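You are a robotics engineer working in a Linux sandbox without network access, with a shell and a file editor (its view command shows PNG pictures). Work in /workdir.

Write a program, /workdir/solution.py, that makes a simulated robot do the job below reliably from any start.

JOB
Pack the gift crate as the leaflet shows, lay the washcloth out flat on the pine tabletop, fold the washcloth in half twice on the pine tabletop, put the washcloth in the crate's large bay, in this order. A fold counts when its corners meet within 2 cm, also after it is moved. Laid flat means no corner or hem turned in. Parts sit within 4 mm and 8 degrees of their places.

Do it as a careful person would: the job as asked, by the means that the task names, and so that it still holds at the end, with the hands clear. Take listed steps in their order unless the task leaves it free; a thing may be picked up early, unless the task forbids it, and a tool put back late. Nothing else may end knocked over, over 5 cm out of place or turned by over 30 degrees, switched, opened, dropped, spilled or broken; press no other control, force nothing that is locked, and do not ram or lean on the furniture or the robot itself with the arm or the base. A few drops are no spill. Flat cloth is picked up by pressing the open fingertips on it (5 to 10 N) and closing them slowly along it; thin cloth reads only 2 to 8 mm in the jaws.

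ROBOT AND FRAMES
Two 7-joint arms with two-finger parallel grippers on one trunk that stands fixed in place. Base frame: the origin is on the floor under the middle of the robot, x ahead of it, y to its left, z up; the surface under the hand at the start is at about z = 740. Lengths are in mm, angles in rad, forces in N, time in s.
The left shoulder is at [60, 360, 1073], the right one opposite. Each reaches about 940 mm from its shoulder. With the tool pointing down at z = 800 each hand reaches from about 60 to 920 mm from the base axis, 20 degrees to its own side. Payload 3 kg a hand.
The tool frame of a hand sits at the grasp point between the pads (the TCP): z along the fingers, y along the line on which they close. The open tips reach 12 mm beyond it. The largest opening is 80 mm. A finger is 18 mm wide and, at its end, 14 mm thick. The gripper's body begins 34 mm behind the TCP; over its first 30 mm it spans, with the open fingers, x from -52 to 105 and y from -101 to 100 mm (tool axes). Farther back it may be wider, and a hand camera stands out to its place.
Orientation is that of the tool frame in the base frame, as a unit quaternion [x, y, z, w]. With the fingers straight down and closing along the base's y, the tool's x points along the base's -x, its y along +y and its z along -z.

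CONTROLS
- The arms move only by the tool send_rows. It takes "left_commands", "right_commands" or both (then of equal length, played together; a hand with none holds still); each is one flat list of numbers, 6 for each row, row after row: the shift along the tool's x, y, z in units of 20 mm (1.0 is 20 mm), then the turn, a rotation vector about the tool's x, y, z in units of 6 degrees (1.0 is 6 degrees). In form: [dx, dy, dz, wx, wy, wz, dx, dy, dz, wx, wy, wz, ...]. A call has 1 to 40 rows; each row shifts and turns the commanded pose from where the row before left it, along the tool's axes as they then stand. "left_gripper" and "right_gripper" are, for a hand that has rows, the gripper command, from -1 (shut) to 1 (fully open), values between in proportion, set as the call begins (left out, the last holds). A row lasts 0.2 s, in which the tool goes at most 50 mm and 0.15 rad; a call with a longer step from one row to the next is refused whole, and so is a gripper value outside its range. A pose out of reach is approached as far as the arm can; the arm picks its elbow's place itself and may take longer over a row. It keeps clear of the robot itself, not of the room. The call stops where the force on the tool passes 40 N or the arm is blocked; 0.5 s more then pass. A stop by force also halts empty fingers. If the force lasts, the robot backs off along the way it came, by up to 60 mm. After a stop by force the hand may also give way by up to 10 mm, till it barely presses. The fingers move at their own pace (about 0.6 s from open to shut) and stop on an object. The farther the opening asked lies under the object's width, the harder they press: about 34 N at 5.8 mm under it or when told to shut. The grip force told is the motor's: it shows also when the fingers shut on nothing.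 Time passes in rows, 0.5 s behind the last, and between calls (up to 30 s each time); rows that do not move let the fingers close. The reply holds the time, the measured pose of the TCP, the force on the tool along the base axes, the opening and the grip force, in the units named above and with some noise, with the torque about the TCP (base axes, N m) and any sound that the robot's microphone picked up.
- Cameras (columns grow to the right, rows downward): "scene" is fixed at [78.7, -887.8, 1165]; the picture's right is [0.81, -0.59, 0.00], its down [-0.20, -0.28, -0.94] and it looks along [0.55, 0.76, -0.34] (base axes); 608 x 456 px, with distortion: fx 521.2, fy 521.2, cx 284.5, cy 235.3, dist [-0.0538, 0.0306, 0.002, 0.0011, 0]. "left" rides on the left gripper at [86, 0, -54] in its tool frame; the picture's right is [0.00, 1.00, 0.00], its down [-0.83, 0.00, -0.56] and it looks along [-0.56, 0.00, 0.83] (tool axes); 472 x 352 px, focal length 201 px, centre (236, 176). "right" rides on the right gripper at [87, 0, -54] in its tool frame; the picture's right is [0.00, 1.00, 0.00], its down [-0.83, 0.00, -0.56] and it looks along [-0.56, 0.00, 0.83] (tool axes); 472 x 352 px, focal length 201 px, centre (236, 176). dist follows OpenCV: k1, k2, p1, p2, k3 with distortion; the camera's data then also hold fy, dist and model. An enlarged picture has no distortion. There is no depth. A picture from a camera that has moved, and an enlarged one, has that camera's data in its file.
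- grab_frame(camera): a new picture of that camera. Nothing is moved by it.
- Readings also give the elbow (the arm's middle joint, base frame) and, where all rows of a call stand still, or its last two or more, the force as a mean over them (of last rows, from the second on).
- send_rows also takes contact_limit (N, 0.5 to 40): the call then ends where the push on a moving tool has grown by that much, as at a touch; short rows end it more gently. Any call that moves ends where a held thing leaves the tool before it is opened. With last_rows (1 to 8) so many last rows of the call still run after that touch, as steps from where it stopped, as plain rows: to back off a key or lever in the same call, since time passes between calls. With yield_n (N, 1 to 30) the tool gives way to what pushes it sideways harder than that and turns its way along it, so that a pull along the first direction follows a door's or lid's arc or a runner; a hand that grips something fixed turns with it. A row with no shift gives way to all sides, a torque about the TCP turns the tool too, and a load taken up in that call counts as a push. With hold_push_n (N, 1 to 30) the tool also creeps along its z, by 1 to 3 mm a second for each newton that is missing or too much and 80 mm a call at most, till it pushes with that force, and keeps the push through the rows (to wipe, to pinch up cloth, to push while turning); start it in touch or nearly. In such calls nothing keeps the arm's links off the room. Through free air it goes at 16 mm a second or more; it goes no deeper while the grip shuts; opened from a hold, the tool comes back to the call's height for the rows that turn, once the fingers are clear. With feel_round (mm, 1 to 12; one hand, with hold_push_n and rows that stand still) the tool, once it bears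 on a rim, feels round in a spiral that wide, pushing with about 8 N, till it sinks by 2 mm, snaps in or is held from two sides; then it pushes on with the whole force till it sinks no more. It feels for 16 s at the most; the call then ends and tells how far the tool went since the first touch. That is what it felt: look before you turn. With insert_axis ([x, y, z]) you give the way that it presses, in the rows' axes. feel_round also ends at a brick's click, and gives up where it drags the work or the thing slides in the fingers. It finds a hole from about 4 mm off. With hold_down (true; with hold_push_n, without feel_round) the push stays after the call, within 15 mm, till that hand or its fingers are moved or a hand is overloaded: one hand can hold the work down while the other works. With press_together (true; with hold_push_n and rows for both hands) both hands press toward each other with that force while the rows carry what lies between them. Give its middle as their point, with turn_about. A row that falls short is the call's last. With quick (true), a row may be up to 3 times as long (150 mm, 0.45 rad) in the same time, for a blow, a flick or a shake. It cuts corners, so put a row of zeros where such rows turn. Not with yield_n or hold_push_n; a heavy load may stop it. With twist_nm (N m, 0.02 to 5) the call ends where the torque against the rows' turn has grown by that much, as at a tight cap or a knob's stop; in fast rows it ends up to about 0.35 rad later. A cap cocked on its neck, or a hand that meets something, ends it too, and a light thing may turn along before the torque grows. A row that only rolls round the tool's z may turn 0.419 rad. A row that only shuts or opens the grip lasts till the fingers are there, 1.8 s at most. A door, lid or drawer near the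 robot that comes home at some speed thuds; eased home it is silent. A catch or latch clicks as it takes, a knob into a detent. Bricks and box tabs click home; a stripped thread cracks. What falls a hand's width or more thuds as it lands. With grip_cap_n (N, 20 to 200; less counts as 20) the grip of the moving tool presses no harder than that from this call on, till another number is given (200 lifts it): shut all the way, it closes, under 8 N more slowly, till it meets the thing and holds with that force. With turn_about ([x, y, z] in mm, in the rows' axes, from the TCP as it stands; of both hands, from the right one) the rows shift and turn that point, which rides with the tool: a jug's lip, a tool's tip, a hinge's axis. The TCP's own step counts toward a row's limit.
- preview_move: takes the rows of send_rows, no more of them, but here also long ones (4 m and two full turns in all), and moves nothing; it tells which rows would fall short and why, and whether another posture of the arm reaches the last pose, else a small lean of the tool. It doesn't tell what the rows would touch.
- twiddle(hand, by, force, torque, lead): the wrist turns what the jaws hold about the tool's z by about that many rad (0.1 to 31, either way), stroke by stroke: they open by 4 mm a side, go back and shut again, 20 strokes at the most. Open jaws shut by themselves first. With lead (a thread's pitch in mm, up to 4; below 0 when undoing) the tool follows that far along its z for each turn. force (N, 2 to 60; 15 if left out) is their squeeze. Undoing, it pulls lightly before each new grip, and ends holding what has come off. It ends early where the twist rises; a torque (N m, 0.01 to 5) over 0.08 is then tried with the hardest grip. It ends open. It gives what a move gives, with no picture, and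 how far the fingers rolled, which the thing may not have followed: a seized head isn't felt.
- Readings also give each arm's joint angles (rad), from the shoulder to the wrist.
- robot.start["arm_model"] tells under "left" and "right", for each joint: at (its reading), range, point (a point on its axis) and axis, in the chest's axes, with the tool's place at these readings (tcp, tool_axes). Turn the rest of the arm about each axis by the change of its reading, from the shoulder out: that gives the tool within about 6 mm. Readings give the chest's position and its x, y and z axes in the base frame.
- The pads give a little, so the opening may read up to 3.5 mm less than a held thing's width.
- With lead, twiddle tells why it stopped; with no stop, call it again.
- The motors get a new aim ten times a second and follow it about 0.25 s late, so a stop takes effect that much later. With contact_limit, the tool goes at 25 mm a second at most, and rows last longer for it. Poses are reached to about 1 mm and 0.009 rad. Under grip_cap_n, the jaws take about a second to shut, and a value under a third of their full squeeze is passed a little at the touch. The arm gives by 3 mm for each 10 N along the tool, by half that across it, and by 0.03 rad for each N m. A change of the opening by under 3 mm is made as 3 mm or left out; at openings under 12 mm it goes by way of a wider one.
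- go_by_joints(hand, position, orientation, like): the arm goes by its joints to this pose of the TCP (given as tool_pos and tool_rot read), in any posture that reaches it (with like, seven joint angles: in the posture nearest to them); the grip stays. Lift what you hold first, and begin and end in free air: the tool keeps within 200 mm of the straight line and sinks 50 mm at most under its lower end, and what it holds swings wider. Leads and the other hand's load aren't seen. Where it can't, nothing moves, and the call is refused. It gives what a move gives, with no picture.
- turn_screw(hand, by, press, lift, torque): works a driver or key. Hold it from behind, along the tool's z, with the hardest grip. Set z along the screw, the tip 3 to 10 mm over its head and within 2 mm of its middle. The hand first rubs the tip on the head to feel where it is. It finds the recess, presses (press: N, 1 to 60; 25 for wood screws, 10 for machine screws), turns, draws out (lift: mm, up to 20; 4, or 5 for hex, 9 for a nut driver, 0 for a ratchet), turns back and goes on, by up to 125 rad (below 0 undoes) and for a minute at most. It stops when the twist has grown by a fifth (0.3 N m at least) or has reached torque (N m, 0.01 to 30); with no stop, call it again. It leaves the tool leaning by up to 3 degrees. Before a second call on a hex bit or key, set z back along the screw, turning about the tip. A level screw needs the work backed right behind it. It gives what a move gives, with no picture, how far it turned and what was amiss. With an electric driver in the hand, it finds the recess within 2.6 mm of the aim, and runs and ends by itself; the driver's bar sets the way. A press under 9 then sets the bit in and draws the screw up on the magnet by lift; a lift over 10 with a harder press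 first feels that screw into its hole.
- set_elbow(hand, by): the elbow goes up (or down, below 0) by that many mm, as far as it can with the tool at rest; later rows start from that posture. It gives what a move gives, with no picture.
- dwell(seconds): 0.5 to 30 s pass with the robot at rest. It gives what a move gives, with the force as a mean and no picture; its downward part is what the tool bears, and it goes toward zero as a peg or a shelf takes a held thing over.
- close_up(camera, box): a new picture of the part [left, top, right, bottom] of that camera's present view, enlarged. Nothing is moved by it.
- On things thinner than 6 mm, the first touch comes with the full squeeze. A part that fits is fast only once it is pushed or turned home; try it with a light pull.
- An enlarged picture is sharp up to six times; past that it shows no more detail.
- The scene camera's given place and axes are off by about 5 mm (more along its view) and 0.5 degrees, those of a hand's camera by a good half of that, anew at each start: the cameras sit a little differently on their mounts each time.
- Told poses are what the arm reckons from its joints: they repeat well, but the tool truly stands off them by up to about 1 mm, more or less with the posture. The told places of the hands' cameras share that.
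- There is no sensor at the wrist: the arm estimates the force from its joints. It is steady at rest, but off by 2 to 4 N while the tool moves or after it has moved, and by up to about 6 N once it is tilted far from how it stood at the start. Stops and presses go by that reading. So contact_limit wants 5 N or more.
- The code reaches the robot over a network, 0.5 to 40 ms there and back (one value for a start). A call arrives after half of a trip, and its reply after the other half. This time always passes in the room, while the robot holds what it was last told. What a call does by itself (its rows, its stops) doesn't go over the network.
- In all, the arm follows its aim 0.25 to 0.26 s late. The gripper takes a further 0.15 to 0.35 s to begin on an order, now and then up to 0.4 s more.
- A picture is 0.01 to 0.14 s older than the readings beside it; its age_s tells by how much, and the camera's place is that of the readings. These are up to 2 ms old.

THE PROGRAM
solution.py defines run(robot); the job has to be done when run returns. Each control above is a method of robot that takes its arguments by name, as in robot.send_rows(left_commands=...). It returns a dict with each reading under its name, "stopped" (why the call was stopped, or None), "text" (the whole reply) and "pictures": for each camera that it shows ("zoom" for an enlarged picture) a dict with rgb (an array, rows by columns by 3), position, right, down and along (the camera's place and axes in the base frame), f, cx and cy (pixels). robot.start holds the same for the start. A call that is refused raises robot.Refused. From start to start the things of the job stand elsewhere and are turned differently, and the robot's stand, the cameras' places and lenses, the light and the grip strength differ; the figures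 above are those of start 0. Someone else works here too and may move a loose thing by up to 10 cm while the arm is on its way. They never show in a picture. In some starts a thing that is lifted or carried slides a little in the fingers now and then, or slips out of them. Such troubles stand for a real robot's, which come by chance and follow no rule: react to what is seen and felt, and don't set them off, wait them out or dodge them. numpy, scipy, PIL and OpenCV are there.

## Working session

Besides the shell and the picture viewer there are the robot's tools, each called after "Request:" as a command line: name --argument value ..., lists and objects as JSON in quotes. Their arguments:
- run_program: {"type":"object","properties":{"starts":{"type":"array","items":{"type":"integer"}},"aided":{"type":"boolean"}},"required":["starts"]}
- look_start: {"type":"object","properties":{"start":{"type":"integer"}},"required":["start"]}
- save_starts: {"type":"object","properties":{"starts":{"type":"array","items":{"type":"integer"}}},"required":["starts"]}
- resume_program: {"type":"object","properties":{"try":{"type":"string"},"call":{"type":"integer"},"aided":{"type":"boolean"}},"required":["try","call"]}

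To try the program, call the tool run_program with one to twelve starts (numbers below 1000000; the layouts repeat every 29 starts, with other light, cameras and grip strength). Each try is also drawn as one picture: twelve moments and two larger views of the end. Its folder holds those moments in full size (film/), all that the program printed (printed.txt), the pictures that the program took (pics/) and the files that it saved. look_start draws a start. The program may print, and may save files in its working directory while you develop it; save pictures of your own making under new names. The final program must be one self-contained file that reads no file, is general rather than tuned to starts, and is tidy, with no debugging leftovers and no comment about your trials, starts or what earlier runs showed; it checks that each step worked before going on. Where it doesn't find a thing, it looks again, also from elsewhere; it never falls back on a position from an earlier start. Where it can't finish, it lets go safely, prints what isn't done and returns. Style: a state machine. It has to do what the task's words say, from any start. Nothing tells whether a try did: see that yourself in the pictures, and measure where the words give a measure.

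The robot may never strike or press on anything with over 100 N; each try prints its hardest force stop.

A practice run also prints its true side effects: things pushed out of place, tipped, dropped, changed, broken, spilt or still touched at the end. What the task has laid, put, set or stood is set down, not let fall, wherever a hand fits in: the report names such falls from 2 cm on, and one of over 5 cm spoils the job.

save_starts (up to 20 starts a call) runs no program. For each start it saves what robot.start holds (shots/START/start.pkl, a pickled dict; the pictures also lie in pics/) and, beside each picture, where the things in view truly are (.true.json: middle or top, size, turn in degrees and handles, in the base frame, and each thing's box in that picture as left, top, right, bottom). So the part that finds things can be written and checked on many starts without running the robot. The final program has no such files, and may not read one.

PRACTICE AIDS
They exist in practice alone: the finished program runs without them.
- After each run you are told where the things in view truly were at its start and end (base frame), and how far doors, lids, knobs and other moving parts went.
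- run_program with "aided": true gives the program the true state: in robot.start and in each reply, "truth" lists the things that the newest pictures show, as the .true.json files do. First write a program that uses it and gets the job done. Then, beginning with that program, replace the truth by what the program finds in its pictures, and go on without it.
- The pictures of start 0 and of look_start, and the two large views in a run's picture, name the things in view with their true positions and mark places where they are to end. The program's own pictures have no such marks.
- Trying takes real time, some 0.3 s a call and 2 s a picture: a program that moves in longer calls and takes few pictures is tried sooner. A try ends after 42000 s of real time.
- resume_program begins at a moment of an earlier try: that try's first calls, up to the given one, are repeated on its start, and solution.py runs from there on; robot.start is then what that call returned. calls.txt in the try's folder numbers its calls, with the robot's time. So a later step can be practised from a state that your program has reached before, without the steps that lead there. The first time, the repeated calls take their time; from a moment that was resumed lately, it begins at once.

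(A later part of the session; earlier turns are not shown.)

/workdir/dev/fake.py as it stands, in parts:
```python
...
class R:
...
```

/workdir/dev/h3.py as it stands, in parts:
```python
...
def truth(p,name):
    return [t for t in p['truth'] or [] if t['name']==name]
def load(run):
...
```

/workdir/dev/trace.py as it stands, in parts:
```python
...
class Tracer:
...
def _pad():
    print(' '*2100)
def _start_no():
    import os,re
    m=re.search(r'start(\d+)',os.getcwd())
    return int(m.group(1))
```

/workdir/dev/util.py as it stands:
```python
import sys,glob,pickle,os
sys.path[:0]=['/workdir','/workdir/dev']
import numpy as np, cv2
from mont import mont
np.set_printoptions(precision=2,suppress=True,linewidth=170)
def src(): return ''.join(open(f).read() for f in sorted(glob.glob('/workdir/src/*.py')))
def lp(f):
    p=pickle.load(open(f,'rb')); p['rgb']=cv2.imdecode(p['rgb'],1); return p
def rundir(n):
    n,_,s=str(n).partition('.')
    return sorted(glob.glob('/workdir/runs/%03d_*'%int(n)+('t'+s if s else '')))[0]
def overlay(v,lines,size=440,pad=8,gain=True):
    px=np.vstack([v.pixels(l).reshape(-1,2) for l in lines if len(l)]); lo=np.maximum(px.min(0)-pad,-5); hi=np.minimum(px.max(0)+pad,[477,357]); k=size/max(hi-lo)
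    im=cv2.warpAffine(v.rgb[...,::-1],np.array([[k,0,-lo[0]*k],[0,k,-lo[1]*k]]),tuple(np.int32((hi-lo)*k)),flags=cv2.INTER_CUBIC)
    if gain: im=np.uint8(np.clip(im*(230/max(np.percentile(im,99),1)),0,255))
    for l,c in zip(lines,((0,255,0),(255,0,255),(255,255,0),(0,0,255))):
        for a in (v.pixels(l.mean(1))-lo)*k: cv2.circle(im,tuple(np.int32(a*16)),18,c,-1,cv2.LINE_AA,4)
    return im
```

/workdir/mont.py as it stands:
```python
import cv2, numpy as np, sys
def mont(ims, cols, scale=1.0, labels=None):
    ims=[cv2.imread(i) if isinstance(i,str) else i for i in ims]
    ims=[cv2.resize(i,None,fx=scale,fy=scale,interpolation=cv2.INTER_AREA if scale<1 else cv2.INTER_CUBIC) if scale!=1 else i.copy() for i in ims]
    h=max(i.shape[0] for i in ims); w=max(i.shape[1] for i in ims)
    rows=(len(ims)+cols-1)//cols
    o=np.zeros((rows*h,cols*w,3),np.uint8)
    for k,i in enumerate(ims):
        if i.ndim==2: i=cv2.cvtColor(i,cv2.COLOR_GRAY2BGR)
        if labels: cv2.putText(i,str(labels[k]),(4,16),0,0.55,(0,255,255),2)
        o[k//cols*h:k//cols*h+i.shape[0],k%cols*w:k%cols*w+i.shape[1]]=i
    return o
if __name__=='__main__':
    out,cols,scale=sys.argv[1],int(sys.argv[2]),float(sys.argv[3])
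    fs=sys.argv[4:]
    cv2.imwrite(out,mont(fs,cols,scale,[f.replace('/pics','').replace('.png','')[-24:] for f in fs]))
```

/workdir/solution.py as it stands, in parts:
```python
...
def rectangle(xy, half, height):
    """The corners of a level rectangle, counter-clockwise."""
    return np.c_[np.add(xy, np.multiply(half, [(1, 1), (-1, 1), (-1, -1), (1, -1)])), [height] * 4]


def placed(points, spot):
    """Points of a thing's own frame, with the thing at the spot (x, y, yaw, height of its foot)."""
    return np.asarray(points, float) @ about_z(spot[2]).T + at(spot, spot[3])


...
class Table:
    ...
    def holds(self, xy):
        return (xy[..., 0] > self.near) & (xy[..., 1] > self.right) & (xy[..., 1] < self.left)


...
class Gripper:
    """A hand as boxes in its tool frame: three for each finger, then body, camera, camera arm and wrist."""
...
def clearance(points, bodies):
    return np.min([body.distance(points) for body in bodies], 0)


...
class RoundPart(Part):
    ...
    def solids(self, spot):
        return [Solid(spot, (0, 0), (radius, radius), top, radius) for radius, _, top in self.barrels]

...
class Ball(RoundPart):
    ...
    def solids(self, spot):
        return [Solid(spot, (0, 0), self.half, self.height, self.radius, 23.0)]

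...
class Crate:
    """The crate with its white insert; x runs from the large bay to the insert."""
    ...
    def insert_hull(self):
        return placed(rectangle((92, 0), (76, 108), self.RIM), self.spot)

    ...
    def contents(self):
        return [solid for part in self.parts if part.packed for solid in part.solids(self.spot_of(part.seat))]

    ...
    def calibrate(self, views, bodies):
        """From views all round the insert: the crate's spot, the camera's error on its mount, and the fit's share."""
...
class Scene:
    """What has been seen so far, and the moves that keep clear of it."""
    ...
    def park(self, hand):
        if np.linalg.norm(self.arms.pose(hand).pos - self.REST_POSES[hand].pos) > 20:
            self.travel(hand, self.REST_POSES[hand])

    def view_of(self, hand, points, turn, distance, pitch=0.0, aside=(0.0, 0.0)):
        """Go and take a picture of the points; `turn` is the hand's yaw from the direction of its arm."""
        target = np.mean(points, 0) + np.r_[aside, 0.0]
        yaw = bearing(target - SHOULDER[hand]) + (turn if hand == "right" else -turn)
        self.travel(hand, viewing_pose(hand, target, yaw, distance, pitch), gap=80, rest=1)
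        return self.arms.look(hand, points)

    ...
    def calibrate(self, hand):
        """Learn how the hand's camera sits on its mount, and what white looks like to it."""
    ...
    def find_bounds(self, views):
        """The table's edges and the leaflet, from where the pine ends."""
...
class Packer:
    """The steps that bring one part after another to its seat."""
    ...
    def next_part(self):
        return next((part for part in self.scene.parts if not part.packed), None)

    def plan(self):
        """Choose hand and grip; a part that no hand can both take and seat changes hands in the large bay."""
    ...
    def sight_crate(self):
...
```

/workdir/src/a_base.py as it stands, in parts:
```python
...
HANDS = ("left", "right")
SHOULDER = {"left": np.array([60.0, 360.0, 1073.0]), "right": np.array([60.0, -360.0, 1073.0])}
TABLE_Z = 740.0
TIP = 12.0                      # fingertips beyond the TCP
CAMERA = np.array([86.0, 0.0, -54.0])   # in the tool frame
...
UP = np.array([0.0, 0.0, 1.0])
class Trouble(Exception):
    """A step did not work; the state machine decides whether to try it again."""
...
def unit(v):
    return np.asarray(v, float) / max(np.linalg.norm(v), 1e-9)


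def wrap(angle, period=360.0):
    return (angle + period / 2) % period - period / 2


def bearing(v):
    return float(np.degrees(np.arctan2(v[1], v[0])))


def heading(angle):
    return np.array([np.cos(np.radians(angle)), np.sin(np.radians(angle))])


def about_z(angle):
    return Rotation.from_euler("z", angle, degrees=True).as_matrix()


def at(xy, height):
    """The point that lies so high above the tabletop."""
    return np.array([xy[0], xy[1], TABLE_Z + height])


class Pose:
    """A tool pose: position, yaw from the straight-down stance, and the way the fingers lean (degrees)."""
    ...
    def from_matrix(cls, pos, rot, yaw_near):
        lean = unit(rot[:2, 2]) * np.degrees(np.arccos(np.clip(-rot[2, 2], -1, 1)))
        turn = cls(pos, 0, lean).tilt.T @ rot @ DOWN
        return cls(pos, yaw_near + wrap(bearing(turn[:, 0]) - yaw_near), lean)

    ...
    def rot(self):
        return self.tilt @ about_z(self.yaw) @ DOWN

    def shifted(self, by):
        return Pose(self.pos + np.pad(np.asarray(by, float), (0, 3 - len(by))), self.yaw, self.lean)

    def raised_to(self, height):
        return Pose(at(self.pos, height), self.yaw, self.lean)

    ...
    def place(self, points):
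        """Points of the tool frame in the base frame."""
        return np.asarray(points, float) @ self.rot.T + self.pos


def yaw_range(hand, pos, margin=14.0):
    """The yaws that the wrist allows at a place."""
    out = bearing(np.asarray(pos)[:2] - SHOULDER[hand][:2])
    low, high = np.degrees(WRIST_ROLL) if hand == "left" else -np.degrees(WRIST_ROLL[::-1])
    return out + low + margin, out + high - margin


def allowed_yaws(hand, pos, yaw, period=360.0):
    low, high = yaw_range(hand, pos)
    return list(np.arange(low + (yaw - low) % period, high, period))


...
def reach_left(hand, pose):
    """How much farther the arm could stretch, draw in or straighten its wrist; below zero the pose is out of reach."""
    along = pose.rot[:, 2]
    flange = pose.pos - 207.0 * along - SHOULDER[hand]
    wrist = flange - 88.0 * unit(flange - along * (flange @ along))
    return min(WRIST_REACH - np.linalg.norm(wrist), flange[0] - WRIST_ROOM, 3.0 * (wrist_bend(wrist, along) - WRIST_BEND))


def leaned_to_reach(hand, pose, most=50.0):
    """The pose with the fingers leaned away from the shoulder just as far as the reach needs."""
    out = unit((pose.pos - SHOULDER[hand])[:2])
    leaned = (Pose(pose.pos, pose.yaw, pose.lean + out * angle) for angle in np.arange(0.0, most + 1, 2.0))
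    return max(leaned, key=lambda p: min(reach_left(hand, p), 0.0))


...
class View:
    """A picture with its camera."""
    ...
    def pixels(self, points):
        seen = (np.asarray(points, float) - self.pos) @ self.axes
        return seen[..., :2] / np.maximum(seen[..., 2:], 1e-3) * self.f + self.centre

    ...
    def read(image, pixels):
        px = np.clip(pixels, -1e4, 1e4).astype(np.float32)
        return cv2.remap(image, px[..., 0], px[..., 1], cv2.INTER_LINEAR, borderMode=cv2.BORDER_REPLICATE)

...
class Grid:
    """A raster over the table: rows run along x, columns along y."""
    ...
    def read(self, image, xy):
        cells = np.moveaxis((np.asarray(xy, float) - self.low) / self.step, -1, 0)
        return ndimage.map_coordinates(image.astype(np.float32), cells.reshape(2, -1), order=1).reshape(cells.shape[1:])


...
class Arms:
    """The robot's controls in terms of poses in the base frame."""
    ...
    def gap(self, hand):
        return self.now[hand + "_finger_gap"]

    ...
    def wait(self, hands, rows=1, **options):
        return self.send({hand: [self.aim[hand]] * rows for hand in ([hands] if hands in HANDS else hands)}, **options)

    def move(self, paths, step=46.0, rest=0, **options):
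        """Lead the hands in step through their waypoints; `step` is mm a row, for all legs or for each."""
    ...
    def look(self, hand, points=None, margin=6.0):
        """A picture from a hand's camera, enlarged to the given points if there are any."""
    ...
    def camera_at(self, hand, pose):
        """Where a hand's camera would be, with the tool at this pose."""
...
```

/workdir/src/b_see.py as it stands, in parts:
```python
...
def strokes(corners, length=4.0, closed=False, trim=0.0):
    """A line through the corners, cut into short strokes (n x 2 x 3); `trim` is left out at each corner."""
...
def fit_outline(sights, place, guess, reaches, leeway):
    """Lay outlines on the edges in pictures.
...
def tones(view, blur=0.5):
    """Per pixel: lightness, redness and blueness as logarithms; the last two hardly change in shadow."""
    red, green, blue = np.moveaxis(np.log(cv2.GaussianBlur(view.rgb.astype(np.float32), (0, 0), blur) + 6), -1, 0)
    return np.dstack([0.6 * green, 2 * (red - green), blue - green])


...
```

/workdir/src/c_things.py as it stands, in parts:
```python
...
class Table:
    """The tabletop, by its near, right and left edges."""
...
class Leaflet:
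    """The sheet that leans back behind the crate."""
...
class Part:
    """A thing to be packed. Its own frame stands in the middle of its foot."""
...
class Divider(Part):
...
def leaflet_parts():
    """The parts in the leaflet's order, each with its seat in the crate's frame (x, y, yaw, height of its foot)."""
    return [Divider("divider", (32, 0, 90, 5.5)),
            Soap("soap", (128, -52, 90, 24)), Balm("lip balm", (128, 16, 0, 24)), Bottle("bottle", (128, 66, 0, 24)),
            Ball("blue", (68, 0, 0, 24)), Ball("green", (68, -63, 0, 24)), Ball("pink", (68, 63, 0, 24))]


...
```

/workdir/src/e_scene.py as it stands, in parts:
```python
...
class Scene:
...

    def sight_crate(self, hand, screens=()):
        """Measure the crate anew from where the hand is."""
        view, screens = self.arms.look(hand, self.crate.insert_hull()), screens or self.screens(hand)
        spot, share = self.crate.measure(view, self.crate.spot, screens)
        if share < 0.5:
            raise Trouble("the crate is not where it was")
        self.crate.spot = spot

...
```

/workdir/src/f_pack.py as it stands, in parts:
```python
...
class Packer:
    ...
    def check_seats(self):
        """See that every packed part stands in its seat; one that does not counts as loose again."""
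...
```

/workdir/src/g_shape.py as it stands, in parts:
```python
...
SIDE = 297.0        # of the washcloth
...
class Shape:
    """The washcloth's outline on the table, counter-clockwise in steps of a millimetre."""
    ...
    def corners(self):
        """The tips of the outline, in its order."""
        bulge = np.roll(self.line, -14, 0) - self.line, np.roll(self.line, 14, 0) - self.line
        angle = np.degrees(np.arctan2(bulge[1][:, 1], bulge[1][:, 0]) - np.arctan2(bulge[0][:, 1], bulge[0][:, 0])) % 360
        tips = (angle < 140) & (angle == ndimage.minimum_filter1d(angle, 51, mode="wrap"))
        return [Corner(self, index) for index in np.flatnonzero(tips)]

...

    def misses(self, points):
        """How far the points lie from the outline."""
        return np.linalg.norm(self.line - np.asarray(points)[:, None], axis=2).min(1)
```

```bash
cd /workdir; python3 - <<'E'
s=open('src/g_shape.py').read()
a=s.index('    def misses(self, points)')
s=s[:a]+'''    def misses(self, points):
        """How far the points lie from the outline."""
        return np.linalg.norm(self.line - np.asarray(points)[:, None], axis=2).min(1)

    def corner_near(self, xy):
        return min(self.corners(), key=lambda corner: np.linalg.norm(corner.tip - xy), default=None)

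    def tips(self):
        """The corners of the quad, each moved onto the outline's own tip if there is one close by."""
        found = [(xy, self.corner_near(xy)) for xy in self.quad()]
        return np.array([corner.tip if corner and np.linalg.norm(corner.tip - xy) < 16 else xy for xy, corner in found])

    def sides(self):
        """The lengths of the right, far, left and near side."""
        return np.linalg.norm(np.roll(self.quad(), -1, 0) - self.quad(), axis=1)

    def is_open(self):
        """Whether all four corners are out, though there may still be a ridge."""
        return self.area > 0.8 * SIDE ** 2 and self.misses(self.quad()).max() < 17

    def is_flat(self):
        square = all(abs(self.corner_near(xy).angle - 90) < 25 for xy in self.quad()) if self.corners() else False
        return square and self.area > 0.93 * SIDE ** 2 and self.sides().min() > 0.935 * SIDE and self.misses(self.quad()).max() < 12

    def hem(self):
        """The two tips most likely to be the ends of one hem, for the right hand and the left.

        Little cloth lies beyond the line between such tips. A hem that faces away from the robot is best, with the
        right hand's end the outermost on that side.
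        """
        def cost(pair):
            right, left = pair
            span, facing = np.linalg.norm(left.tip - right.tip), bearing(left.tip - right.tip) - 90
            beyond = np.max((self.line - right.tip) @ heading(facing))
            return (min(right.flaw, 7.0) + min(left.flaw, 7.0) + beyond / 20 + abs(wrap(facing)) / 60
                    + min(right.tip[1] - self.line[:, 1].min(), 40.0) / 10 + 20 * (not 130 < span < SIDE + 20))

        pairs = list(itertools.permutations(self.corners(), 2))
        if not pairs:
            raise Trouble("no two corners of the washcloth show")
        return min(pairs, key=cost)
'''
open('src/g_shape.py','w').write(s)
E
cat > src/h_cloth.py <<'E'


# ---------------------------------------------------------------- handling the washcloth

class Cloth:
    """The ways of looking at the washcloth, pushing it about and taking hold of it."""
    LEANS = sorted(itertools.product(range(-45, 46, 5), repeat=2), key=np.linalg.norm)
    SIGNS = {"right": -1, "left": 1}
    OVERHANG = 31.0     # beyond the table's left edge, for a grip on its two faces

    def __init__(self, scene):
        self.scene, self.arms, self.crate = scene, scene.arms, scene.crate
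        skin = Gripper(None, 60).skin()
        self.body = skin[skin[:, 2] <= -34]

    @property
    def table(self):
        return self.scene.table

    def room(self, pose):
        return clearance(pose.place(self.body), self.scene.bodies()).min()

    def stance(self, hand, xy, height, yaw, level=False):
        """The most upright pose in reach that keeps the hand's body clear, or None; `level` keeps both tips as high."""
        poses = (Pose(at(xy, height), yaw, heading(yaw) * pitch + heading(yaw + 90) * roll)
                 for pitch, roll in self.LEANS if not (level and roll))
        return next((pose for pose in poses if reach_left(hand, pose) >= 0 and self.room(pose) > 7), None)

    def lead(self, paths, **options):
        """Move the hands along their paths, all the way."""
        if any(pose is None for path in paths.values() for pose in path):
            raise Trouble("the washcloth is out of reach")
        stopped = self.arms.move(paths, **options)
        if stopped:
            raise Trouble(f"a move with the washcloth fell short: {stopped}")

    def approach(self, poses, gap):
        """Bring the hands over everything and down to these poses."""
        def way(hand, pose):
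            now, high = self.arms.pose(hand), 150.0 if hand == "right" else 110.0
            return [now.raised_to(max(high, now.pos[2] - TABLE_Z)), pose.raised_to(high), pose.shifted(UP * 25), pose]

        self.lead({hand: way(hand, pose) if pose else [None] for hand, pose in poses.items()}, step=[46, 46, 46, 20], gap=gap)

    def look_from(self, xy, height):
        """Put the left hand's camera straight above the place."""
        now, pose = self.arms.pose("left"), Pose(at(xy, height), 0, (-14, 0))
        pose = pose.shifted(-(pose.rot @ CAMERA)[:2])
        pose = leaned_to_reach("left", pose.shifted((max(0.0, 420 - pose.pos[0]), 0)))
        self.lead({"left": [now.raised_to(max(130.0, now.pos[2] - TABLE_Z)), pose]}, gap=80, rest=1)

    def outline(self, low, high, height=3.0):
        view = self.arms.look("left", rectangle((low + high) / 2, (high - low) / 2, TABLE_Z + height))
        return Shape(view, self.scene.white["left"], Grid(low, high, np.max(high - low) / 450), height)

    def survey(self, height=3.0):
        """Find the washcloth, from more than one place if need be, and take its outline from above."""
        table, trouble = self.table, None
        grid = Grid((table.near - 80, table.right), (table.near + 620, table.left + 80), 2.0)
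        for ahead, aside in ((140, 200), (300, 200), (140, 480)):
            self.look_from((table.near + ahead, table.left - aside), 320)
            try:
                line = Shape(self.arms.look("left"), self.scene.white["left"], grid, height).line
                return self.outline(line.min(0) - 25, line.max(0) + 25, height)
            except Trouble as unseen:
                trouble = unseen
        raise trouble

    def corner_at(self, xy, height):
        """Measure a corner that is about here from straight above."""
        self.look_from(xy, 190)
        corner = self.outline(np.subtract(xy, 110), np.add(xy, 110), height).corner_near(xy)
        if corner is None or np.linalg.norm(corner.tip - xy) > 40:
            raise Trouble("the washcloth's corner is not where it should be")
        return corner.tip

    def slide(self, start, end, yaw=0.0, turn=0.0, gap=80, height=21.0):
        """Press on the cloth with the left fingertips and slide it over the table."""
        pose = self.stance("left", start, height, yaw, level=True) or Pose(at(start, height), yaw)
        self.approach({"left": pose}, gap)
        self.arms.wait("left", 4, hold_push_n=5)
        pose = self.arms.pose("left")
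        self.lead({"left": [Pose(np.r_[end, pose.pos[2]], yaw + turn, heading(yaw + turn) * (pose.lean @ heading(yaw)))]},
                  step=14, hold_push_n=5)

    def pinch(self, poses, gap, push):
        """Press the open fingertips down and close them on the cloth."""
        self.approach(poses, gap)
        self.arms.wait(list(poses), 4, hold_push_n=push)
        self.arms.wait(list(poses), hold_push_n=push, gap=0, grip_cap_n=200)
        self.check_hold(poses)

    def check_hold(self, hands, least=1.0):
        for hand in hands:
            if not least < self.arms.gap(hand) < 16:
                raise Trouble(f"the {hand} hand has no proper hold of the washcloth")

    def grip_faces(self, x, layers):
        """Take what hangs over the table's left edge between the left jaws, one above and one below."""
        grip = Pose(at((x, self.table.left + TIP + 5), 2.0 * layers), 0, (0, -90))
        beside = grip.shifted((0, 34))
        while reach_left("left", beside) < 0 and beside.pos[0] > x - 100:
            beside = beside.shifted((-10, 0))
        over = Pose(beside.pos + (0, -10, 150), 0, (0, -45))
        self.lead({"left": [over, beside.shifted(UP * 60), beside, grip.shifted((0, 10))]}, step=[46, 46, 30, 20], gap=80)
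        if self.arms.move({"left": grip}, step=5, contact_limit=9):
            self.arms.move({"left": self.arms.pose("left").shifted((0, 5))})
        self.arms.wait("left", gap=0, grip_cap_n=200)
        self.check_hold(["left"], 2.5 * layers - 1.3)

    def let_go(self):
        """Lower what the hands still hold onto the table, open them and take them clear."""
        holding = [hand for hand in HANDS if 1 < self.arms.gap(hand) < 16 and self.arms.pose(hand).pos[2] > TABLE_Z + 70]
        if holding:
            middle = np.mean([self.arms.pose(hand).pos[1] for hand in holding])
            over = {hand: self.arms.pose(hand).shifted((0, self.table.left - 200 - middle)) for hand in holding}
            ahead = max(self.table.near + 170, 560.0)
            self.arms.move({hand: [pose.raised_to(max(250.0, pose.pos[2] - TABLE_Z)),
                                   self.stance(hand, (ahead, pose.pos[1]), 55, pose.yaw) or pose.raised_to(150)]
                            for hand, pose in over.items()}, step=25)
        self.arms.wait(HANDS, 2, gap=60)
        poses = {hand: self.arms.pose(hand) for hand in HANDS}
        back = {hand: pose.shifted(-30 * pose.rot[:, 2]) for hand, pose in poses.items()}
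        self.arms.move({hand: [pose, pose.raised_to(max(160.0, pose.pos[2] - TABLE_Z))] for hand, pose in back.items()})
        self.scene.park("right")


class Folder(Cloth):
    """The steps that lay the washcloth flat, fold it twice and put it in the bay."""
    INSET = 28.0        # from a corner's tip to the pinch
    GRIP_FROM_CORNER = 60.0
    FLIP = ((122, 45, -75), (90, 92, -50), (50, 118, -25), (0, 128, 0), (-75, 100, 25), (-122, 55, 30), (-136, 35, 30))
    STOW = ((-115, 195, -45), (-110, 160, -45), (-50, 120, -45), (5, 95, -45), (30, 72, -45), (42, 57, -45))

    def crate_side(self):
        return placed(rectangle((0, 0), Crate.HALF, 0.0), self.crate.spot)[:, 1].max()

    def lane(self):
        """The line along which both hands lay the cloth down: as far from the crate as the right hand's reach allows."""
        far = max(self.table.near, 370) + SIDE
        lanes = self.table.left - np.arange(175.0, 226.0, 10.0)
        return next((y for y in lanes if self.stance("right", (far, y - 120), 25, 90)), lanes[-1])

    def abreast(self, stops, lane, span, yaws):
        """Paths for the two hands, side by side through the stops (x, height)."""
        return {hand: [self.stance(hand, (x, lane + sign * span / 2), height, yaws[hand]) for x, height in stops]
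                for hand, sign in self.SIGNS.items()}

    def farthest(self, x, y, height, yaw):
        """The largest x up to the given one that the right hand reaches."""
        return next((x - back for back in range(0, 200, 10) if self.stance("right", (x - back, y), height, yaw)), x)

    def release_both(self, gap, sweep):
        self.arms.wait(HANDS, 2, gap=gap)
        poses = {hand: self.arms.pose(hand).shifted(sweep) for hand in HANDS}
        self.arms.move({hand: [pose, pose.raised_to(160)] for hand, pose in poses.items()}, step=[15, 40])
        self.scene.park("right")

    def corner_grip(self, hand, corner):
        """The pose that straddles a corner, and the yaw with which the hand then lays it down as a far corner."""
        liked, low_high = (100, -150)[hand == "left"], yaw_range(hand, corner.tip)
        for yaw in sorted(allowed_yaws(hand, corner.tip, corner.inward, 180), key=lambda yaw: abs(yaw - liked)):
            pose = self.stance(hand, corner.tip + self.INSET * heading(corner.inward), 18, yaw, level=True)
            last = yaw + wrap(-135 * self.SIGNS[hand] - corner.inward)
            if pose and low_high[0] < last < low_high[1]:
                return pose, last
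        return None, None

    def offer_hem(self, shape):
        """Choose a hem and arrange it so that each hand can take one end; returns the ends."""
        right, left = shape.hem()
        facing = wrap(bearing(left.tip - right.tip) - 90)
        while abs(facing + 30) > 70:
            turn = np.clip(-facing, -100, 100)
            self.slide(shape.middle, (self.table.near + 200, self.table.left - 180), -turn / 2 - 45, turn)
            shape, facing = self.survey(), facing + turn
            right, left = shape.hem()
        if np.linalg.norm(left.tip - right.tip) < 0.9 * SIDE or self.corner_grip("right", right)[0] is None:
            handy = max(self.table.near + 50, 400), self.crate_side() + 76
            yaw = min(allowed_yaws("left", right.tip, right.inward, 180), key=lambda yaw: abs(yaw + 60))
            self.slide(right.tip + 26 * heading(right.inward), handy, yaw, -115 - yaw, gap=4)
            shape = self.survey()
            right = shape.corner_near(handy + self.INSET * heading(-115))
            left = min(shape.corners(), key=lambda corner: np.linalg.norm(corner.tip - left.tip) / 40 + corner.flaw)
        return right, left

    def spread(self, shape):
        """Lift the cloth by one hem till it hangs free, and lay it down moving away from the robot."""
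        right, left = self.offer_hem(shape)
        (right_pose, right_yaw), (left_pose, left_yaw) = self.corner_grip("right", right), self.corner_grip("left", left)
        self.pinch({"left": left_pose}, 66, 5)
        self.arms.move({"left": Pose(left_pose.pos + UP * 30, left_pose.yaw, left_pose.lean + (0, -20))})
        self.pinch({"right": right_pose}, 64, 5)
        yaws, lane, near = {"right": right_yaw, "left": left_yaw}, self.lane(), self.table.near
        slack = self.abreast([(max(near + 60, 420), 335)], lane, SIDE - 70, yaws)
        self.lead({hand: [self.arms.pose(hand).raised_to(130)] + slack[hand] for hand in HANDS}, step=36)
        self.arms.move({hand: slack[hand][0].shifted((0, 12.5 * sign)) for hand, sign in self.SIGNS.items()},
                       step=4, contact_limit=8)
        self.check_hold(HANDS)
        span = np.linalg.norm(self.arms.pose("left").pos - self.arms.pose("right").pos) - 4
        end = self.farthest(max(near, 370) + SIDE, lane - span / 2, 52, right_yaw)
        begin = max(end - 330, near - 60, 360)
        stops = (begin, 325), (begin, 300), (begin + 40, 230), (end - 90, 75), (end - 20, 62), (end, 52)
        self.lead(self.abreast(stops, lane, span, yaws), step=[35, 10, 25, 25, 22, 15])
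        self.release_both(80, (10, 0, 25))

    def smooth(self):
        """Draw the cloth out by its far hem till it lies flat and wholly on the table; returns its outline."""
        shape = self.survey()
        for _ in range(3):
            if shape.area < 0.6 * SIDE ** 2:
                break
            far = shape.quad()[1:3].mean(0)
            ahead = max(25.0, self.table.near + 20 + SIDE - far[0])
            aside = np.clip(0.0, self.crate_side() + 12 - shape.line[:, 1].min(), self.table.left - 8 - shape.line[:, 1].max())
            self.slide(far - (45, 0), far + (ahead - 45, aside))
            shape = self.survey()
            if shape.is_flat() and self.table.holds(shape.line).all() or not shape.is_open():
                break
        return shape

    def fold_once(self, shape):
        """Lift the flat cloth by the ends of its middle line, so that the halves hang together, and lay it down."""
        tips, near = shape.tips(), self.table.near
        halves = np.linalg.norm(tips[[1, 2]] - tips[[0, 3]], axis=1) / 2 + 2
        for _ in range(3):
            ends = [tips[far] + unit(tips[close] - tips[far]) * half for (close, far), half in zip(((0, 1), (3, 2)), halves)]
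            across = unit(ends[1] - ends[0])
            places = {"right": ends[0] + 36 * across, "left": ends[1] - 36 * across}
            yaws = {"right": bearing(across), "left": bearing(across) - 180}
            back = next((back for back in range(0, 140, 10)
                         if self.stance("right", places["right"] - (back, 0), 20, yaws["right"], level=True)), 140)
            if not back:
                break
            start = tips[[0, 3]].mean(0) + (max(45, near + back + 25 - tips[0, 0]), 0)
            self.slide(start, start - (back + 5, 0))
            tips = self.survey().tips()
        self.pinch({hand: self.stance(hand, places[hand], 20, yaws[hand], level=True) for hand in HANDS}, 46, 7)
        lane, span, yaws = self.lane(), np.linalg.norm(places["left"] - places["right"]), {"right": 90, "left": -90}
        end = self.farthest(max(near + 175, 590), lane - span / 2, self.RELEASE[0], 90)
        begin = max(end - 230, near - 40, 365)
        graze = (145, 118) if begin > near - 30 else (115, 95)
        stops = (begin, 165), (begin + 10, graze[0]), (begin + 90, graze[1]), (end - 35, max(48, self.RELEASE[0] + 6)), (end, self.RELEASE[0])
        paths = self.abreast(stops, lane, span, yaws)
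        self.lead({hand: [self.arms.pose(hand).raised_to(150), paths[hand][0]] for hand in HANDS}, step=22, rest=3)
        self.lead({hand: paths[hand][1:] for hand in HANDS}, step=18)
        self.release_both(*self.RELEASE[1:])

    RELEASE = 30, 60, (5, 0, 25)

    def fold_twice(self, shape):
        """Take the strip's left end by its faces and turn it over onto the right end."""
        right, _, _, left = shape.tips()
        edge, half = self.table.left + self.OVERHANG, np.linalg.norm(left - right) / 2
        x = np.clip(left[0], max(self.table.near + 18, 410), max(self.table.near + 18, 470))
        for _ in range(3):
            skew = bearing(left - right) - 90
            self.slide(left + 65 * heading(skew) - 80 * heading(skew + 90), (x + 65, edge - 80), skew - 90, -skew, 60, 26)
            right, left = self.corner_at((x, edge - 2 * half), 6.0), self.corner_at((x, edge), 0.0)
            if abs(left[1] - edge) < 8 and abs(left[0] - right[0]) < 15:
                break
        x = left[0] + self.GRIP_FROM_CORNER
        self.grip_faces(x, 2)
        shares = np.minimum(np.arange(len(self.FLIP)) / 5, 1)
        path = [Pose(at((x + (right[0] - left[0] + 3) * share, right[1] + SIDE / 2 + aside), height), 0, (0, lean))
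                for share, (aside, height, lean) in zip(shares, self.FLIP)]
        self.lead({"left": [self.cleared(pose) for pose in path]}, step=20)
        self.arms.wait("left", gap=30)
        pose = self.arms.pose("left")
        self.arms.move({"left": [self.cleared(pose.shifted((0, -25, 12))), Pose(pose.pos + (0, -25, 130))]}, step=[10, 40])

    def cleared(self, pose):
        """The pose, raised as far as the hand's body needs to pass the crate."""
        bodies = self.crate.solids() + self.crate.contents()
        while clearance(pose.place(self.body), bodies).min() < 2:
            pose = pose.shifted(UP * 3)
        return pose

    def stow(self, shape):
        """Turn the packet's open side over the table's edge, take it there, and draw it over the crate's wall into the bay."""
        quad, edge = shape.quad(), self.table.left + self.OVERHANG
        skew = bearing(quad[3] - quad[0]) - 90
        x, half = max(quad[0, 0], self.table.near + 28), SIDE / 4
        start = quad[0] + half * (heading(skew) + heading(skew + 90))
        self.slide(start, (x + half, edge - half), skew, -90 - skew, 50, 36)
        corner = self.corner_at((x, edge), 8.0)
        if abs(corner[1] - edge) > 7:
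            self.slide(corner + (half, -half), (corner[0] + half, edge - half), -90, 0, 50, 36)
            corner = self.corner_at((corner[0], edge), 8.0)
        x = corner[0] + self.GRIP_FROM_CORNER
        self.grip_faces(x, 4)
        rise = [Pose(at((x, self.table.left + aside), height), 0, (0, lean))
                for aside, height, lean in ((10, 60, -85), (-20, 130, -75), (-100, 195, -70))]
        yaw, along = self.crate.spot[2], Crate.BAY[0] + self.GRIP_FROM_CORNER - half
        path = [Pose(placed((along, aside, height), self.crate.spot), yaw, heading(yaw + 90) * lean)
                for aside, height, lean in self.STOW]
        self.lead({"left": rise + path[:1]}, step=25, rest=3)
        self.lead({"left": path[1:]}, step=16)
        self.arms.wait("left", gap=30)
        pose, aside = self.arms.pose("left"), np.r_[heading(yaw + 90), 0]
        self.arms.move({"left": [pose.shifted(20 * aside + 14 * UP), pose.shifted(35 * aside + 45 * UP),
                                 Pose(pose.pos + 35 * aside + 130 * UP, 0, (-14, 0))]}, step=[10, 15, 40])

    def in_bay(self):
        """The outline of the cloth in the bay, in the crate's frame."""
        bay = placed(np.r_[Crate.BAY, 0.0], self.crate.spot)[:2]
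        self.look_from(bay, 260)
        return self.outline(bay - 170, bay + 170, 22.0)
E
cat > src/i_job.py <<'E'


# ---------------------------------------------------------------- the state machine

class Job:
    """Each state is a method that returns the next state. Trouble in one leads to its recovery, a few times at most."""

    def __init__(self, robot):
        self.robot, self.arms = robot, Arms(robot)
        self.scene = Scene(self.arms)
        self.packer, self.folder = Packer(self.scene), Folder(self.scene)
        self.shape = None       # the washcloth as last seen
        self.undone = ["pack the crate", "lay the washcloth flat", "fold it once", "fold it twice", "put it in the bay"]

    def run(self):
        recovery = {
            self.find_crate: (self.find_crate, 3), self.find_parts: (self.find_crate, 2),
            self.pick: (self.put_back, 12), self.carry: (self.put_back, 12), self.insert: (self.put_back, 10),
            self.put_back: (self.find_crate, 3), self.check_crate: (self.find_crate, 3),
        }
        troubles, state = collections.Counter(), self.find_crate
        while state:
            try:
                state = state()
            except (Trouble, self.robot.Refused) as trouble:
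                print(f"{state.__name__}: {trouble}")
                troubles[state] += 1
                fallback, most = recovery.get(state, (self.free_hands, 3))
                state = None if state == self.finish else fallback if troubles[state] <= most else self.finish
        print("Not done: " + ", ".join(self.undone) if self.undone else "The job is done.")

    def done(self, step):
        self.undone = [other_step for other_step in self.undone if other_step != step]

    def find_crate(self):
        scene = self.scene
        views = [scene.find_crate(), self.arms.look("left")]
        if scene.table is None:
            scene.calibrate("right")
            scene.find_bounds(views + scene.survey()[0])
        else:
            scene.view_of("right", scene.crate.insert_hull(), 0, 220)
            scene.sight_crate("right")
        if "left" not in scene.calibrated:
            scene.park("right")
            scene.calibrate("left")
            scene.park("left")
        return self.find_parts

    def find_parts(self):
        self.scene.find_parts()
        return self.pick

    def pick(self):
        self.packer.plan()
        self.packer.pick()
        return self.carry

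    def carry(self):
        self.packer.carry()
        return self.insert

    def insert(self):
        self.packer.insert()
        return self.pick if self.packer.next_part() else self.check_crate

    def put_back(self):
        self.packer.put_back()
        return self.find_crate

    def check_crate(self):
        self.packer.check_seats()
        self.done("pack the crate")
        self.scene.park("right")
        return self.spread

    def spread(self):
        self.folder.spread(self.folder.survey())
        self.shape = self.folder.smooth()
        if not self.shape.is_flat():
            raise Trouble("the washcloth does not lie flat")
        self.done("lay the washcloth flat")
        return self.fold_once

    def fold_once(self):
        self.folder.fold_once(self.shape)
        self.shape = self.folder.survey(6.0)
        self.done("fold it once")
        return self.fold_twice

    def fold_twice(self):
        self.folder.fold_twice(self.shape)
        self.shape = self.folder.survey(15.0)
        self.done("fold it twice")
        return self.stow

    def stow(self):
        self.folder.stow(self.shape)
        self.shape = self.folder.in_bay()
        self.done("put it in the bay")
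        return self.finish

    def free_hands(self):
        self.folder.let_go()
        self.shape = self.folder.survey()
        if self.shape.is_flat():
            return self.fold_once
        return self.spread if "fold it once" in self.undone else self.finish

    def finish(self):
        for hand in HANDS:
            self.scene.park(hand)


def run(robot):
    Job(robot).run()
E
sed -i '1s/.*/import collections\nimport itertools/' src/a_base.py
cat > dev/hook.py <<'E'

np.set_printoptions(precision=1,suppress=True,linewidth=170,legacy='1.25')
import functools,traceback
def _wrap(cls,name,after=None,before=None):
    f=getattr(cls,name)
    @functools.wraps(f)
    def g(s,*a,**k):
        if before: before(s,*a)
        r=f(s,*a,**k)
        if after: after(s,r,*a)
        return r
    setattr(cls,name,g)
def side(R,c,r=190):
    v=View(R.start['pictures']['scene']); px=v.pixels(c); s=r*v.f/np.linalg.norm(c-v.pos)
    try: R.close_up(camera='scene',box=[int(max(0,px[0]-s)),int(max(0,px[1]-s*.75)),int(min(607,px[0]+s)),int(min(455,px[1]+s*.75))])
    except R.Refused: pass
_O=[]
def cloth_log(R,tag,pic=True):
    t=R.truth.get('washcloth')
    if not t: return
    if pic: side(R,np.array(t['centre']),170); t=R.truth['washcloth']
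    c=np.array(t['own_corners'])
    if tag=='FOLD1' or not _O:
        o=np.argsort(c[:,1]); _O[:]=sorted(o[:2],key=lambda i:c[i,2])+sorted(o[2:],key=lambda i:-c[i,2])
    c=c[_O]; I=lambda a:str(np.round(a).astype(int).tolist()).replace(' ','')
    if tag=='FOLD1': print(tag,I(c[1]-c[0]),I(c[2]-c[3]),'top',t['top_z']-740)
    elif tag=='FLAT': print(tag,t['lies_open'],t['top_z']-740)
    else: print(tag,I(c[1:]-c[0]),'max %.0f'%np.linalg.norm(c[:,None,:2]-c[:,:2],axis=2).max(),'top',t['top_z']-740)
_wrap(Packer,'plan',lambda s,r:print('PLAN',s.move.part.name,s.move.hand,s.move.pitch,s.move.width,round(s.move.take.yaw),round(s.move.leave.yaw),s.move.seat is s.move.part.seat))
_wrap(Packer,'lower',lambda s,r,*a:print('DEPTH',s.move.part.name,round(r,1)))
_wrap(Part,'measure',lambda s,r,*a:print('  meas',s.name,a[1],r[0],round(r[1],2)))
_wrap(Part,'shows_at',lambda s,r,*a:print('  shows',s.name,round(float(r),2)))
_wrap(Crate,'measure',lambda s,r,*a:print('  crate',r[0],round(r[1],2)))
_wrap(Crate,'calibrate',lambda s,r,*a:print('CAL',r[0],r[1][:3],np.degrees(r[1][3:]),round(r[2],2)))
_wrap(Divider,'end_offset',lambda s,r,*a:print('END',r))
_wrap(Scene,'find_bounds',lambda s,r,*a:print('BOUNDS',np.array(list(vars(s.table).values())+list(vars(s.leaflet).values()))))
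_wrap(Cloth,'survey',lambda s,r,*a:print('SHAPE %.2f'%(r.area/SIDE**2),r.sides().round(),r.misses(r.quad()).round()))
_wrap(Cloth,'corner_at',lambda s,r,*a:print('  corner',r))
_wrap(Cloth,'check_hold',before=lambda s,hands,*a:print('HOLD',[s.arms.gap(h) for h in hands]))
_wrap(Cloth,'grip_faces',before=lambda s,x,n:n==4 and cloth_log(s.arms.robot,'TWIST',False))
for _n,_t in(('spread','FLAT'),('fold_once','FOLD1'),('fold_twice','FOLD2'),('stow','BAY')):
    _wrap(Job,_n,lambda s,r,_t=_t:cloth_log(s.robot,_t))
def variant(J,n): pass
def run(robot):
    try:
        J=Job(Tracer(robot)); variant(J,_start_no()); J.run()
    except Exception: print('CRASH',traceback.format_exc())
    finally: print('CPU',round(_tm.process_time())); _pad()
E
cat > build.sh <<'E'
#!/bin/bash
# dev build: build.sh [variant file]; final: build.sh final
cd /workdir
if [ "$1" = final ]; then cat src/*.py > solution.py; else cat src/*.py dev/trace.py dev/hook.py $1 > solution.py; fi
python3 -c "import solution" && wc -l solution.py
E
chmod +x build.sh; ./build.sh; cat dev/fake.py; (python3 dev/g8.py $(seq 0 14) > tmp/p1.txt &  python3 dev/g8.py $(seq 15 28) > tmp/p2.txt; wait); cat tmp/p1.txt tmp/p2.txt | sed -E 's/ w[0-9]+ -?[0-9]+>-?[0-9]+ r[-0-9.,]+//g; s/ r p/ /g; s/ \|/|/g'
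```

```text
1860 solution.py
# kinematic dry run: replays nothing, only checks that Arms works
import sys; sys.path.insert(0,'dev')
from util import *
exec(src())
st=pickle.load(open('shots/0/start.pkl','rb'))
class R:
    start=st; now=dict(st)
    def send_rows(s,**k):
        n=dict(s.now)
        for h in HANDS:
            if h+'_commands' in k:
                p=np.array(n[h+'_tool_pos']); r=Rotation.from_quat(n[h+'_tool_rot'])
                for row in np.reshape(k[h+'_commands'],(-1,6)): p=p+r.apply(row[:3]*20); r=r*Rotation.from_rotvec(np.radians(row[3:]*6))
                n[h+'_tool_pos']=p.tolist(); n[h+'_tool_rot']=r.as_quat().tolist()
        n['stopped']=None; n['text']=''; s.now=n; return n
A=Arms(R()); A.move({'right':Pose(at((600,-100),200),40,(5,5))}); A.wait('right',2); A.wait(HANDS); print(vars(A.pose('right')),vars(A.aim['right']),A.readings)
 0|div 0 RELAYTrue|soa 0|lip -10|bot 0|blu -10|gre 0|pin -10 5s
 1|div l p0|soa 10|lip -10|bot 0|blu l p10|gre 0|pin -10 4s
 2|div 0|soa -30|lip 10|bot 20|blu 10|gre 0|pin -10 3s
 3|div l p20|soa 0|lip -10|bot 0|blu -10|gre 0|pin -10 4s
 4|div 0|soa 0|lip 0|bot 0|blu 0|gre 0|pin l p-10 4s
 5|div 0 RELAYTrue|soa 0|lip -20|bot -10|blu -10|gre 0|pin -10 4s
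 6|div 0 RELAYTrue|soa 0|lip 0|bot 0|blu 10|gre 0|pin 0 4s
 7|div 0|soa l p-30|lip 10|bot -10|blu 0|gre 0|pin -10 5s
 8|div 0|soa -10|lip 10|bot 20|blu -10|gre 0|pin -10 4s
 9|div 10|soa 0|lip 10|bot 20|blu -10|gre 0|pin -10 3s
10|div 0|soa 0|lip 0|bot -10|blu -10|gre 0|pin -10 5s
11|div 0|soa 0|lip 0|bot -10|blu 10|gre l p0|pin -10 4s
12|div 0|soa 0|lip 0|bot 0|blu -10|gre -20|pin -10 5s
13|div 0 RELAYTrue|soa 0|lip 10|bot 20|blu 10|gre 0|pin 0 4s
14|div 10|soa 20|lip -30|bot -30|blu -10|gre 0|pin 20 4s
1432
15|div l p0 RELAYTrue|soa l p-30|lip l p-20|bot l p-40|blu 20|gre 10|pin l p-10 4s
16|div 0|soa 0|lip 0|bot 0|blu -10|gre 0|pin l p-10 4s
17|div 0|soa -30|lip l p10|bot l p0|blu -10|gre 0|pin -10 4s
18|div 0|soa -20|lip 0|bot 0|blu -10|gre 0|pin -10 6s
19|div 0|soa 0|lip 0|bot 0|blu 10|gre -20|pin l p-10 6s
20|div 0|soa 0|lip 0|bot -10|blu 0|gre 0|pin -40 4s
21|div 10 RELAYTrue|soa -20|lip -30|bot -30|blu -10|gre 0|pin 20 3s
22|div 0|soa 0|lip -20|bot 0|blu -10|gre 20|pin -40 5s
23|div 0|soa -10|lip -20|bot -30|blu 0|gre 0|pin -10 4s
24|div 20|soa 0|lip 0|bot 10|blu -10|gre 0|pin 0 3s
25|div l p0|soa l p20 RELAYTrue|lip l p-20 RELAYTrue|bot l p10|blu l p10|gre 10|pin l p-10 6s
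26|div 0|soa -20|lip -20|bot -30|blu 10|gre 0|pin 20 2s
27|div 0|soa -20|lip 0|bot 0|blu 10|gre -20|pin -10 3s
28|div 10|soa 10|lip -20|bot -30|blu 10|gre 0|pin -40 3s
1432
```

```bash
cd /workdir; cat > dev/dry.py <<'E'
# dry run with a kinematic stand-in and mocked perception
import sys; sys.path.insert(0,'dev')
from util import *
from tr import truth
import time
exec(src())
NAME={'divider':'crate divider','soap':'guest soap','lip balm':'lip balm','bottle':'bubble bath bottle'}
class R:
    class Refused(Exception): pass
    def __init__(s,n): s.start=pickle.load(open(f'shots/{n}/start.pkl','rb')); s.now=dict(s.start); s.poly=None; s.t=0; s.low=set()
    def send_rows(s,**k):
        n=dict(s.now)
        for h in HANDS:
            if h+'_commands' in k:
                q=J.arms.pose(h); p=q.pos; r=Rotation.from_matrix(q.rot); rows=np.reshape(k[h+'_commands'],(-1,6))
                for row in rows:
                    p=p+r.apply(row[:3]*20); r=r*Rotation.from_rotvec(np.radians(row[3:]*6)); q=Pose.from_matrix(p,r.as_matrix(),q.yaw)
                if reach_left(h,q)<-8: s.low.add('%s%s l%s %d'%(h[0],np.int32(p),np.int32(q.lean),reach_left(h,q)))
                n[h+'_tool_pos']=p.tolist(); n[h+'_tool_rot']=r.as_quat().tolist(); n[h+'_joint angles']=[0]*6+[np.radians(q.yaw-bearing(p-SHOULDER[h]))*(1 if h=='left' else -1)]
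                g=k.get(h+'_gripper')
                if g is not None: n[h+'_finger_gap']=(g+1)*40 if g>-1 else (J.packer.move.width if J.packer.next_part() else 10)
        s.t+=len(rows)*.2+.5; n['stopped']=None; n['text']=''; s.now=n; return n
    def grab_frame(s,camera,box=None):
        v=J.arms.camera_at(camera,J.arms.pose(camera)); im=np.full((352,472,3),(200,160,100),np.uint8); c=v.centre+.5; f=v.f
        if box: z=min(472/(box[2]-box[0]),352/(box[3]-box[1])); f*=z; c=(c-np.add(box[:2],box[2:])/2)*z+[236,176]
        p=dict(rgb=im,f=f,cx=c[0],cy=c[1],position=v.told_pos,**dict(zip(('right','down','along'),v.told_axes.T)))
        if s.poly is not None: cv2.fillPoly(im,[np.int32(np.clip(View(p).pixels([at(q,3) for q in s.poly]),-1e4,1e4)*16)],(130,100,170),cv2.LINE_AA,4)
        return {'pictures':{camera:p,'zoom':p}}
    close_up=grab_frame
def after(cls,name,fn):
    f=getattr(cls,name)
    def g(s,*a,**k): r=f(s,*a,**k); fn(s,*a,**k); return r
    setattr(cls,name,g)
def setp(c,h): rb.poly=rectangle(c,h,0)[:,:2]
midp=lambda s:(s.arms.pose('left').pos+s.arms.pose('right').pos)[:2]/2
f0=Folder.release_both
def rel(s,*a):
    flat='lay the washcloth flat' in J.undone; setp(midp(s)-[125 if flat else 65,0],(148 if flat else 74,148)); f0(s,*a)
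Folder.release_both=rel
def sl(s,a,b,yaw=0,turn=0,gap=80,height=0):
    if gap<10 and len(rb.poly)>4: rb.poly[0]=np.array(b)+26*heading(-115); rb.poly=rb.poly[[0,3,4]]
    else: rb.poly=(rb.poly-a)@about_z(turn)[:2,:2].T+b
after(Cloth,'slide',sl)
after(Folder,'fold_twice',lambda s,*a:setp(rb.poly.mean(0)-[0,74],(74,74)))
after(Folder,'stow',lambda s,*a:setp(c-[64.5,0],(74,74)))
Crate.find=lambda s,*a:np.r_[c,0,0]; Crate.measure=lambda s,*a:(np.r_[c,0,0],1); Crate.calibrate=lambda s,*a:(np.r_[c,0,0],np.zeros(6),1)
Part.find=lambda s,*a,**k:SP[s.name]; Part.measure=lambda s,v,spot,*a:(spot,1); Part.shows_at=lambda *a:1; Divider.end_offset=lambda *a:np.zeros(2)
def fb(s,v): s.table=Table(c[0]-208,c[1]-365,c[1]+495); s.leaflet=Leaflet(c[0]+180,c[1]+85)
Scene.find_bounds=fb; after(Scene,'calibrate',lambda s,h:s.white.__setitem__(h,np.zeros(3)))
if hasattr(Cloth,'sight_edge'): Cloth.sight_edge=lambda *a:None
for n in map(int,sys.argv[1:]):
    T=truth(n); g=lambda n:[t for t in T if t['name']==n]; c=np.array(g("crate's large bay")[0]['top'][:2])+[64.5,0]; balls=g('gift ball'); SP={}
    for p in leaflet_parts():
        t=g(NAME[p.name])[0] if p.name in NAME else balls.pop(); SP[p.name]=np.r_[t['centre'][:2],t['yaw'],t['foot_top_z'][0]-740]
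    rb=R(n); o=np.array(g('washcloth')[0]['own_corners'])[:,:2]; rb.poly=np.array([o[2],o[2]+[55,55],o[3]-[15,70],o[3],o[0]-[60,-20],o[1]])
    J=Job(rb); t0=time.process_time(); print(n,c+[92,65],end=' '); J.run(); print('   t%.0f cpu%.0f'%(rb.t,time.process_time()-t0),' | '.join(rb.low))
E
python3 dev/dry.py 0 1 15 21 14 2>&1 | tail -30
```

```text
0 [648.5 -10. ] The job is done.
   t340 cpu12 l[477 -32 796] l[  0 -44] -26 | l[400 105 760] l[0 0] -9
1 [598.5 -60. ] The job is done.
   t330 cpu10 l[427 -82 796] l[  0 -44] -55
15 [797.5 140. ] The job is done.
   t377 cpu16 
21 [798.5  40. ] The job is done.
   t351 cpu11 r[802  -7 841] l[ 0 10] -13
14 [798.5  40. ] The job is done.
   t336 cpu10 r[802  -7 842] l[ 0 10] -13
```

```bash
cd /workdir; python3 - <<'E'
s=open('src/e_scene.py').read()
s=s.replace('''    def sight_crate(self''','''    def sight_left_edge(self):
        """Measure the table's left edge closely, since the fingers will work right beside it."""
        self.park("left")
        line = strokes([at((self.table.near + ahead, self.table.left), -2.0) for ahead in (20, 380)], 10.0)
        view = self.arms.look("left", line[:, 0], 20.0)
        shift, _ = fit_outline([(view, tones(view), line)], lambda trial, _, own: own + (0, trial[0], 0), [0.0], (10, 4, 2), 10.0)
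        self.table.left += shift[0]

    def sight_crate(self''')
open('src/e_scene.py','w').write(s)
s=open('src/i_job.py').read()
s=s.replace('''            scene.calibrate("left")
            scene.park("left")''','''            scene.calibrate("left")
            scene.sight_left_edge()''')
open('src/i_job.py','w').write(s)
s=open('dev/hook.py').read()
s=s.replace("_wrap(Scene,'find_bounds'","_wrap(Scene,'sight_left_edge'")
open('dev/hook.py','w').write(s)
s=open('dev/dry.py').read()
s=s.replace("if hasattr(Cloth,'sight_edge'): Cloth.sight_edge=lambda *a:None","_e=Scene.sight_left_edge\ndef se(s): _e(s); fb(s,0)\nScene.sight_left_edge=se")
open('dev/dry.py','w').write(s)
E
python3 dev/dry.py 3
cat > dev/v1.py <<'E'
def variant(J,n):
    k=[88,102,112,108,101,58,90,94,104,109,113,115].index(n)
    Folder.RELEASE=[(30,60,(5,0,25)),(45,80,(10,0,25)),(34,40,(45,0,4))][k%3]; print('VAR',k%3)
E
./build.sh dev/v1.py
```

```text
3 [648.5 -10. ] The job is done.
   t325 cpu13 l[477 -32 796] l[  0 -44] -26 | l[400 104 760] l[0 0] -9
1871 solution.py
```

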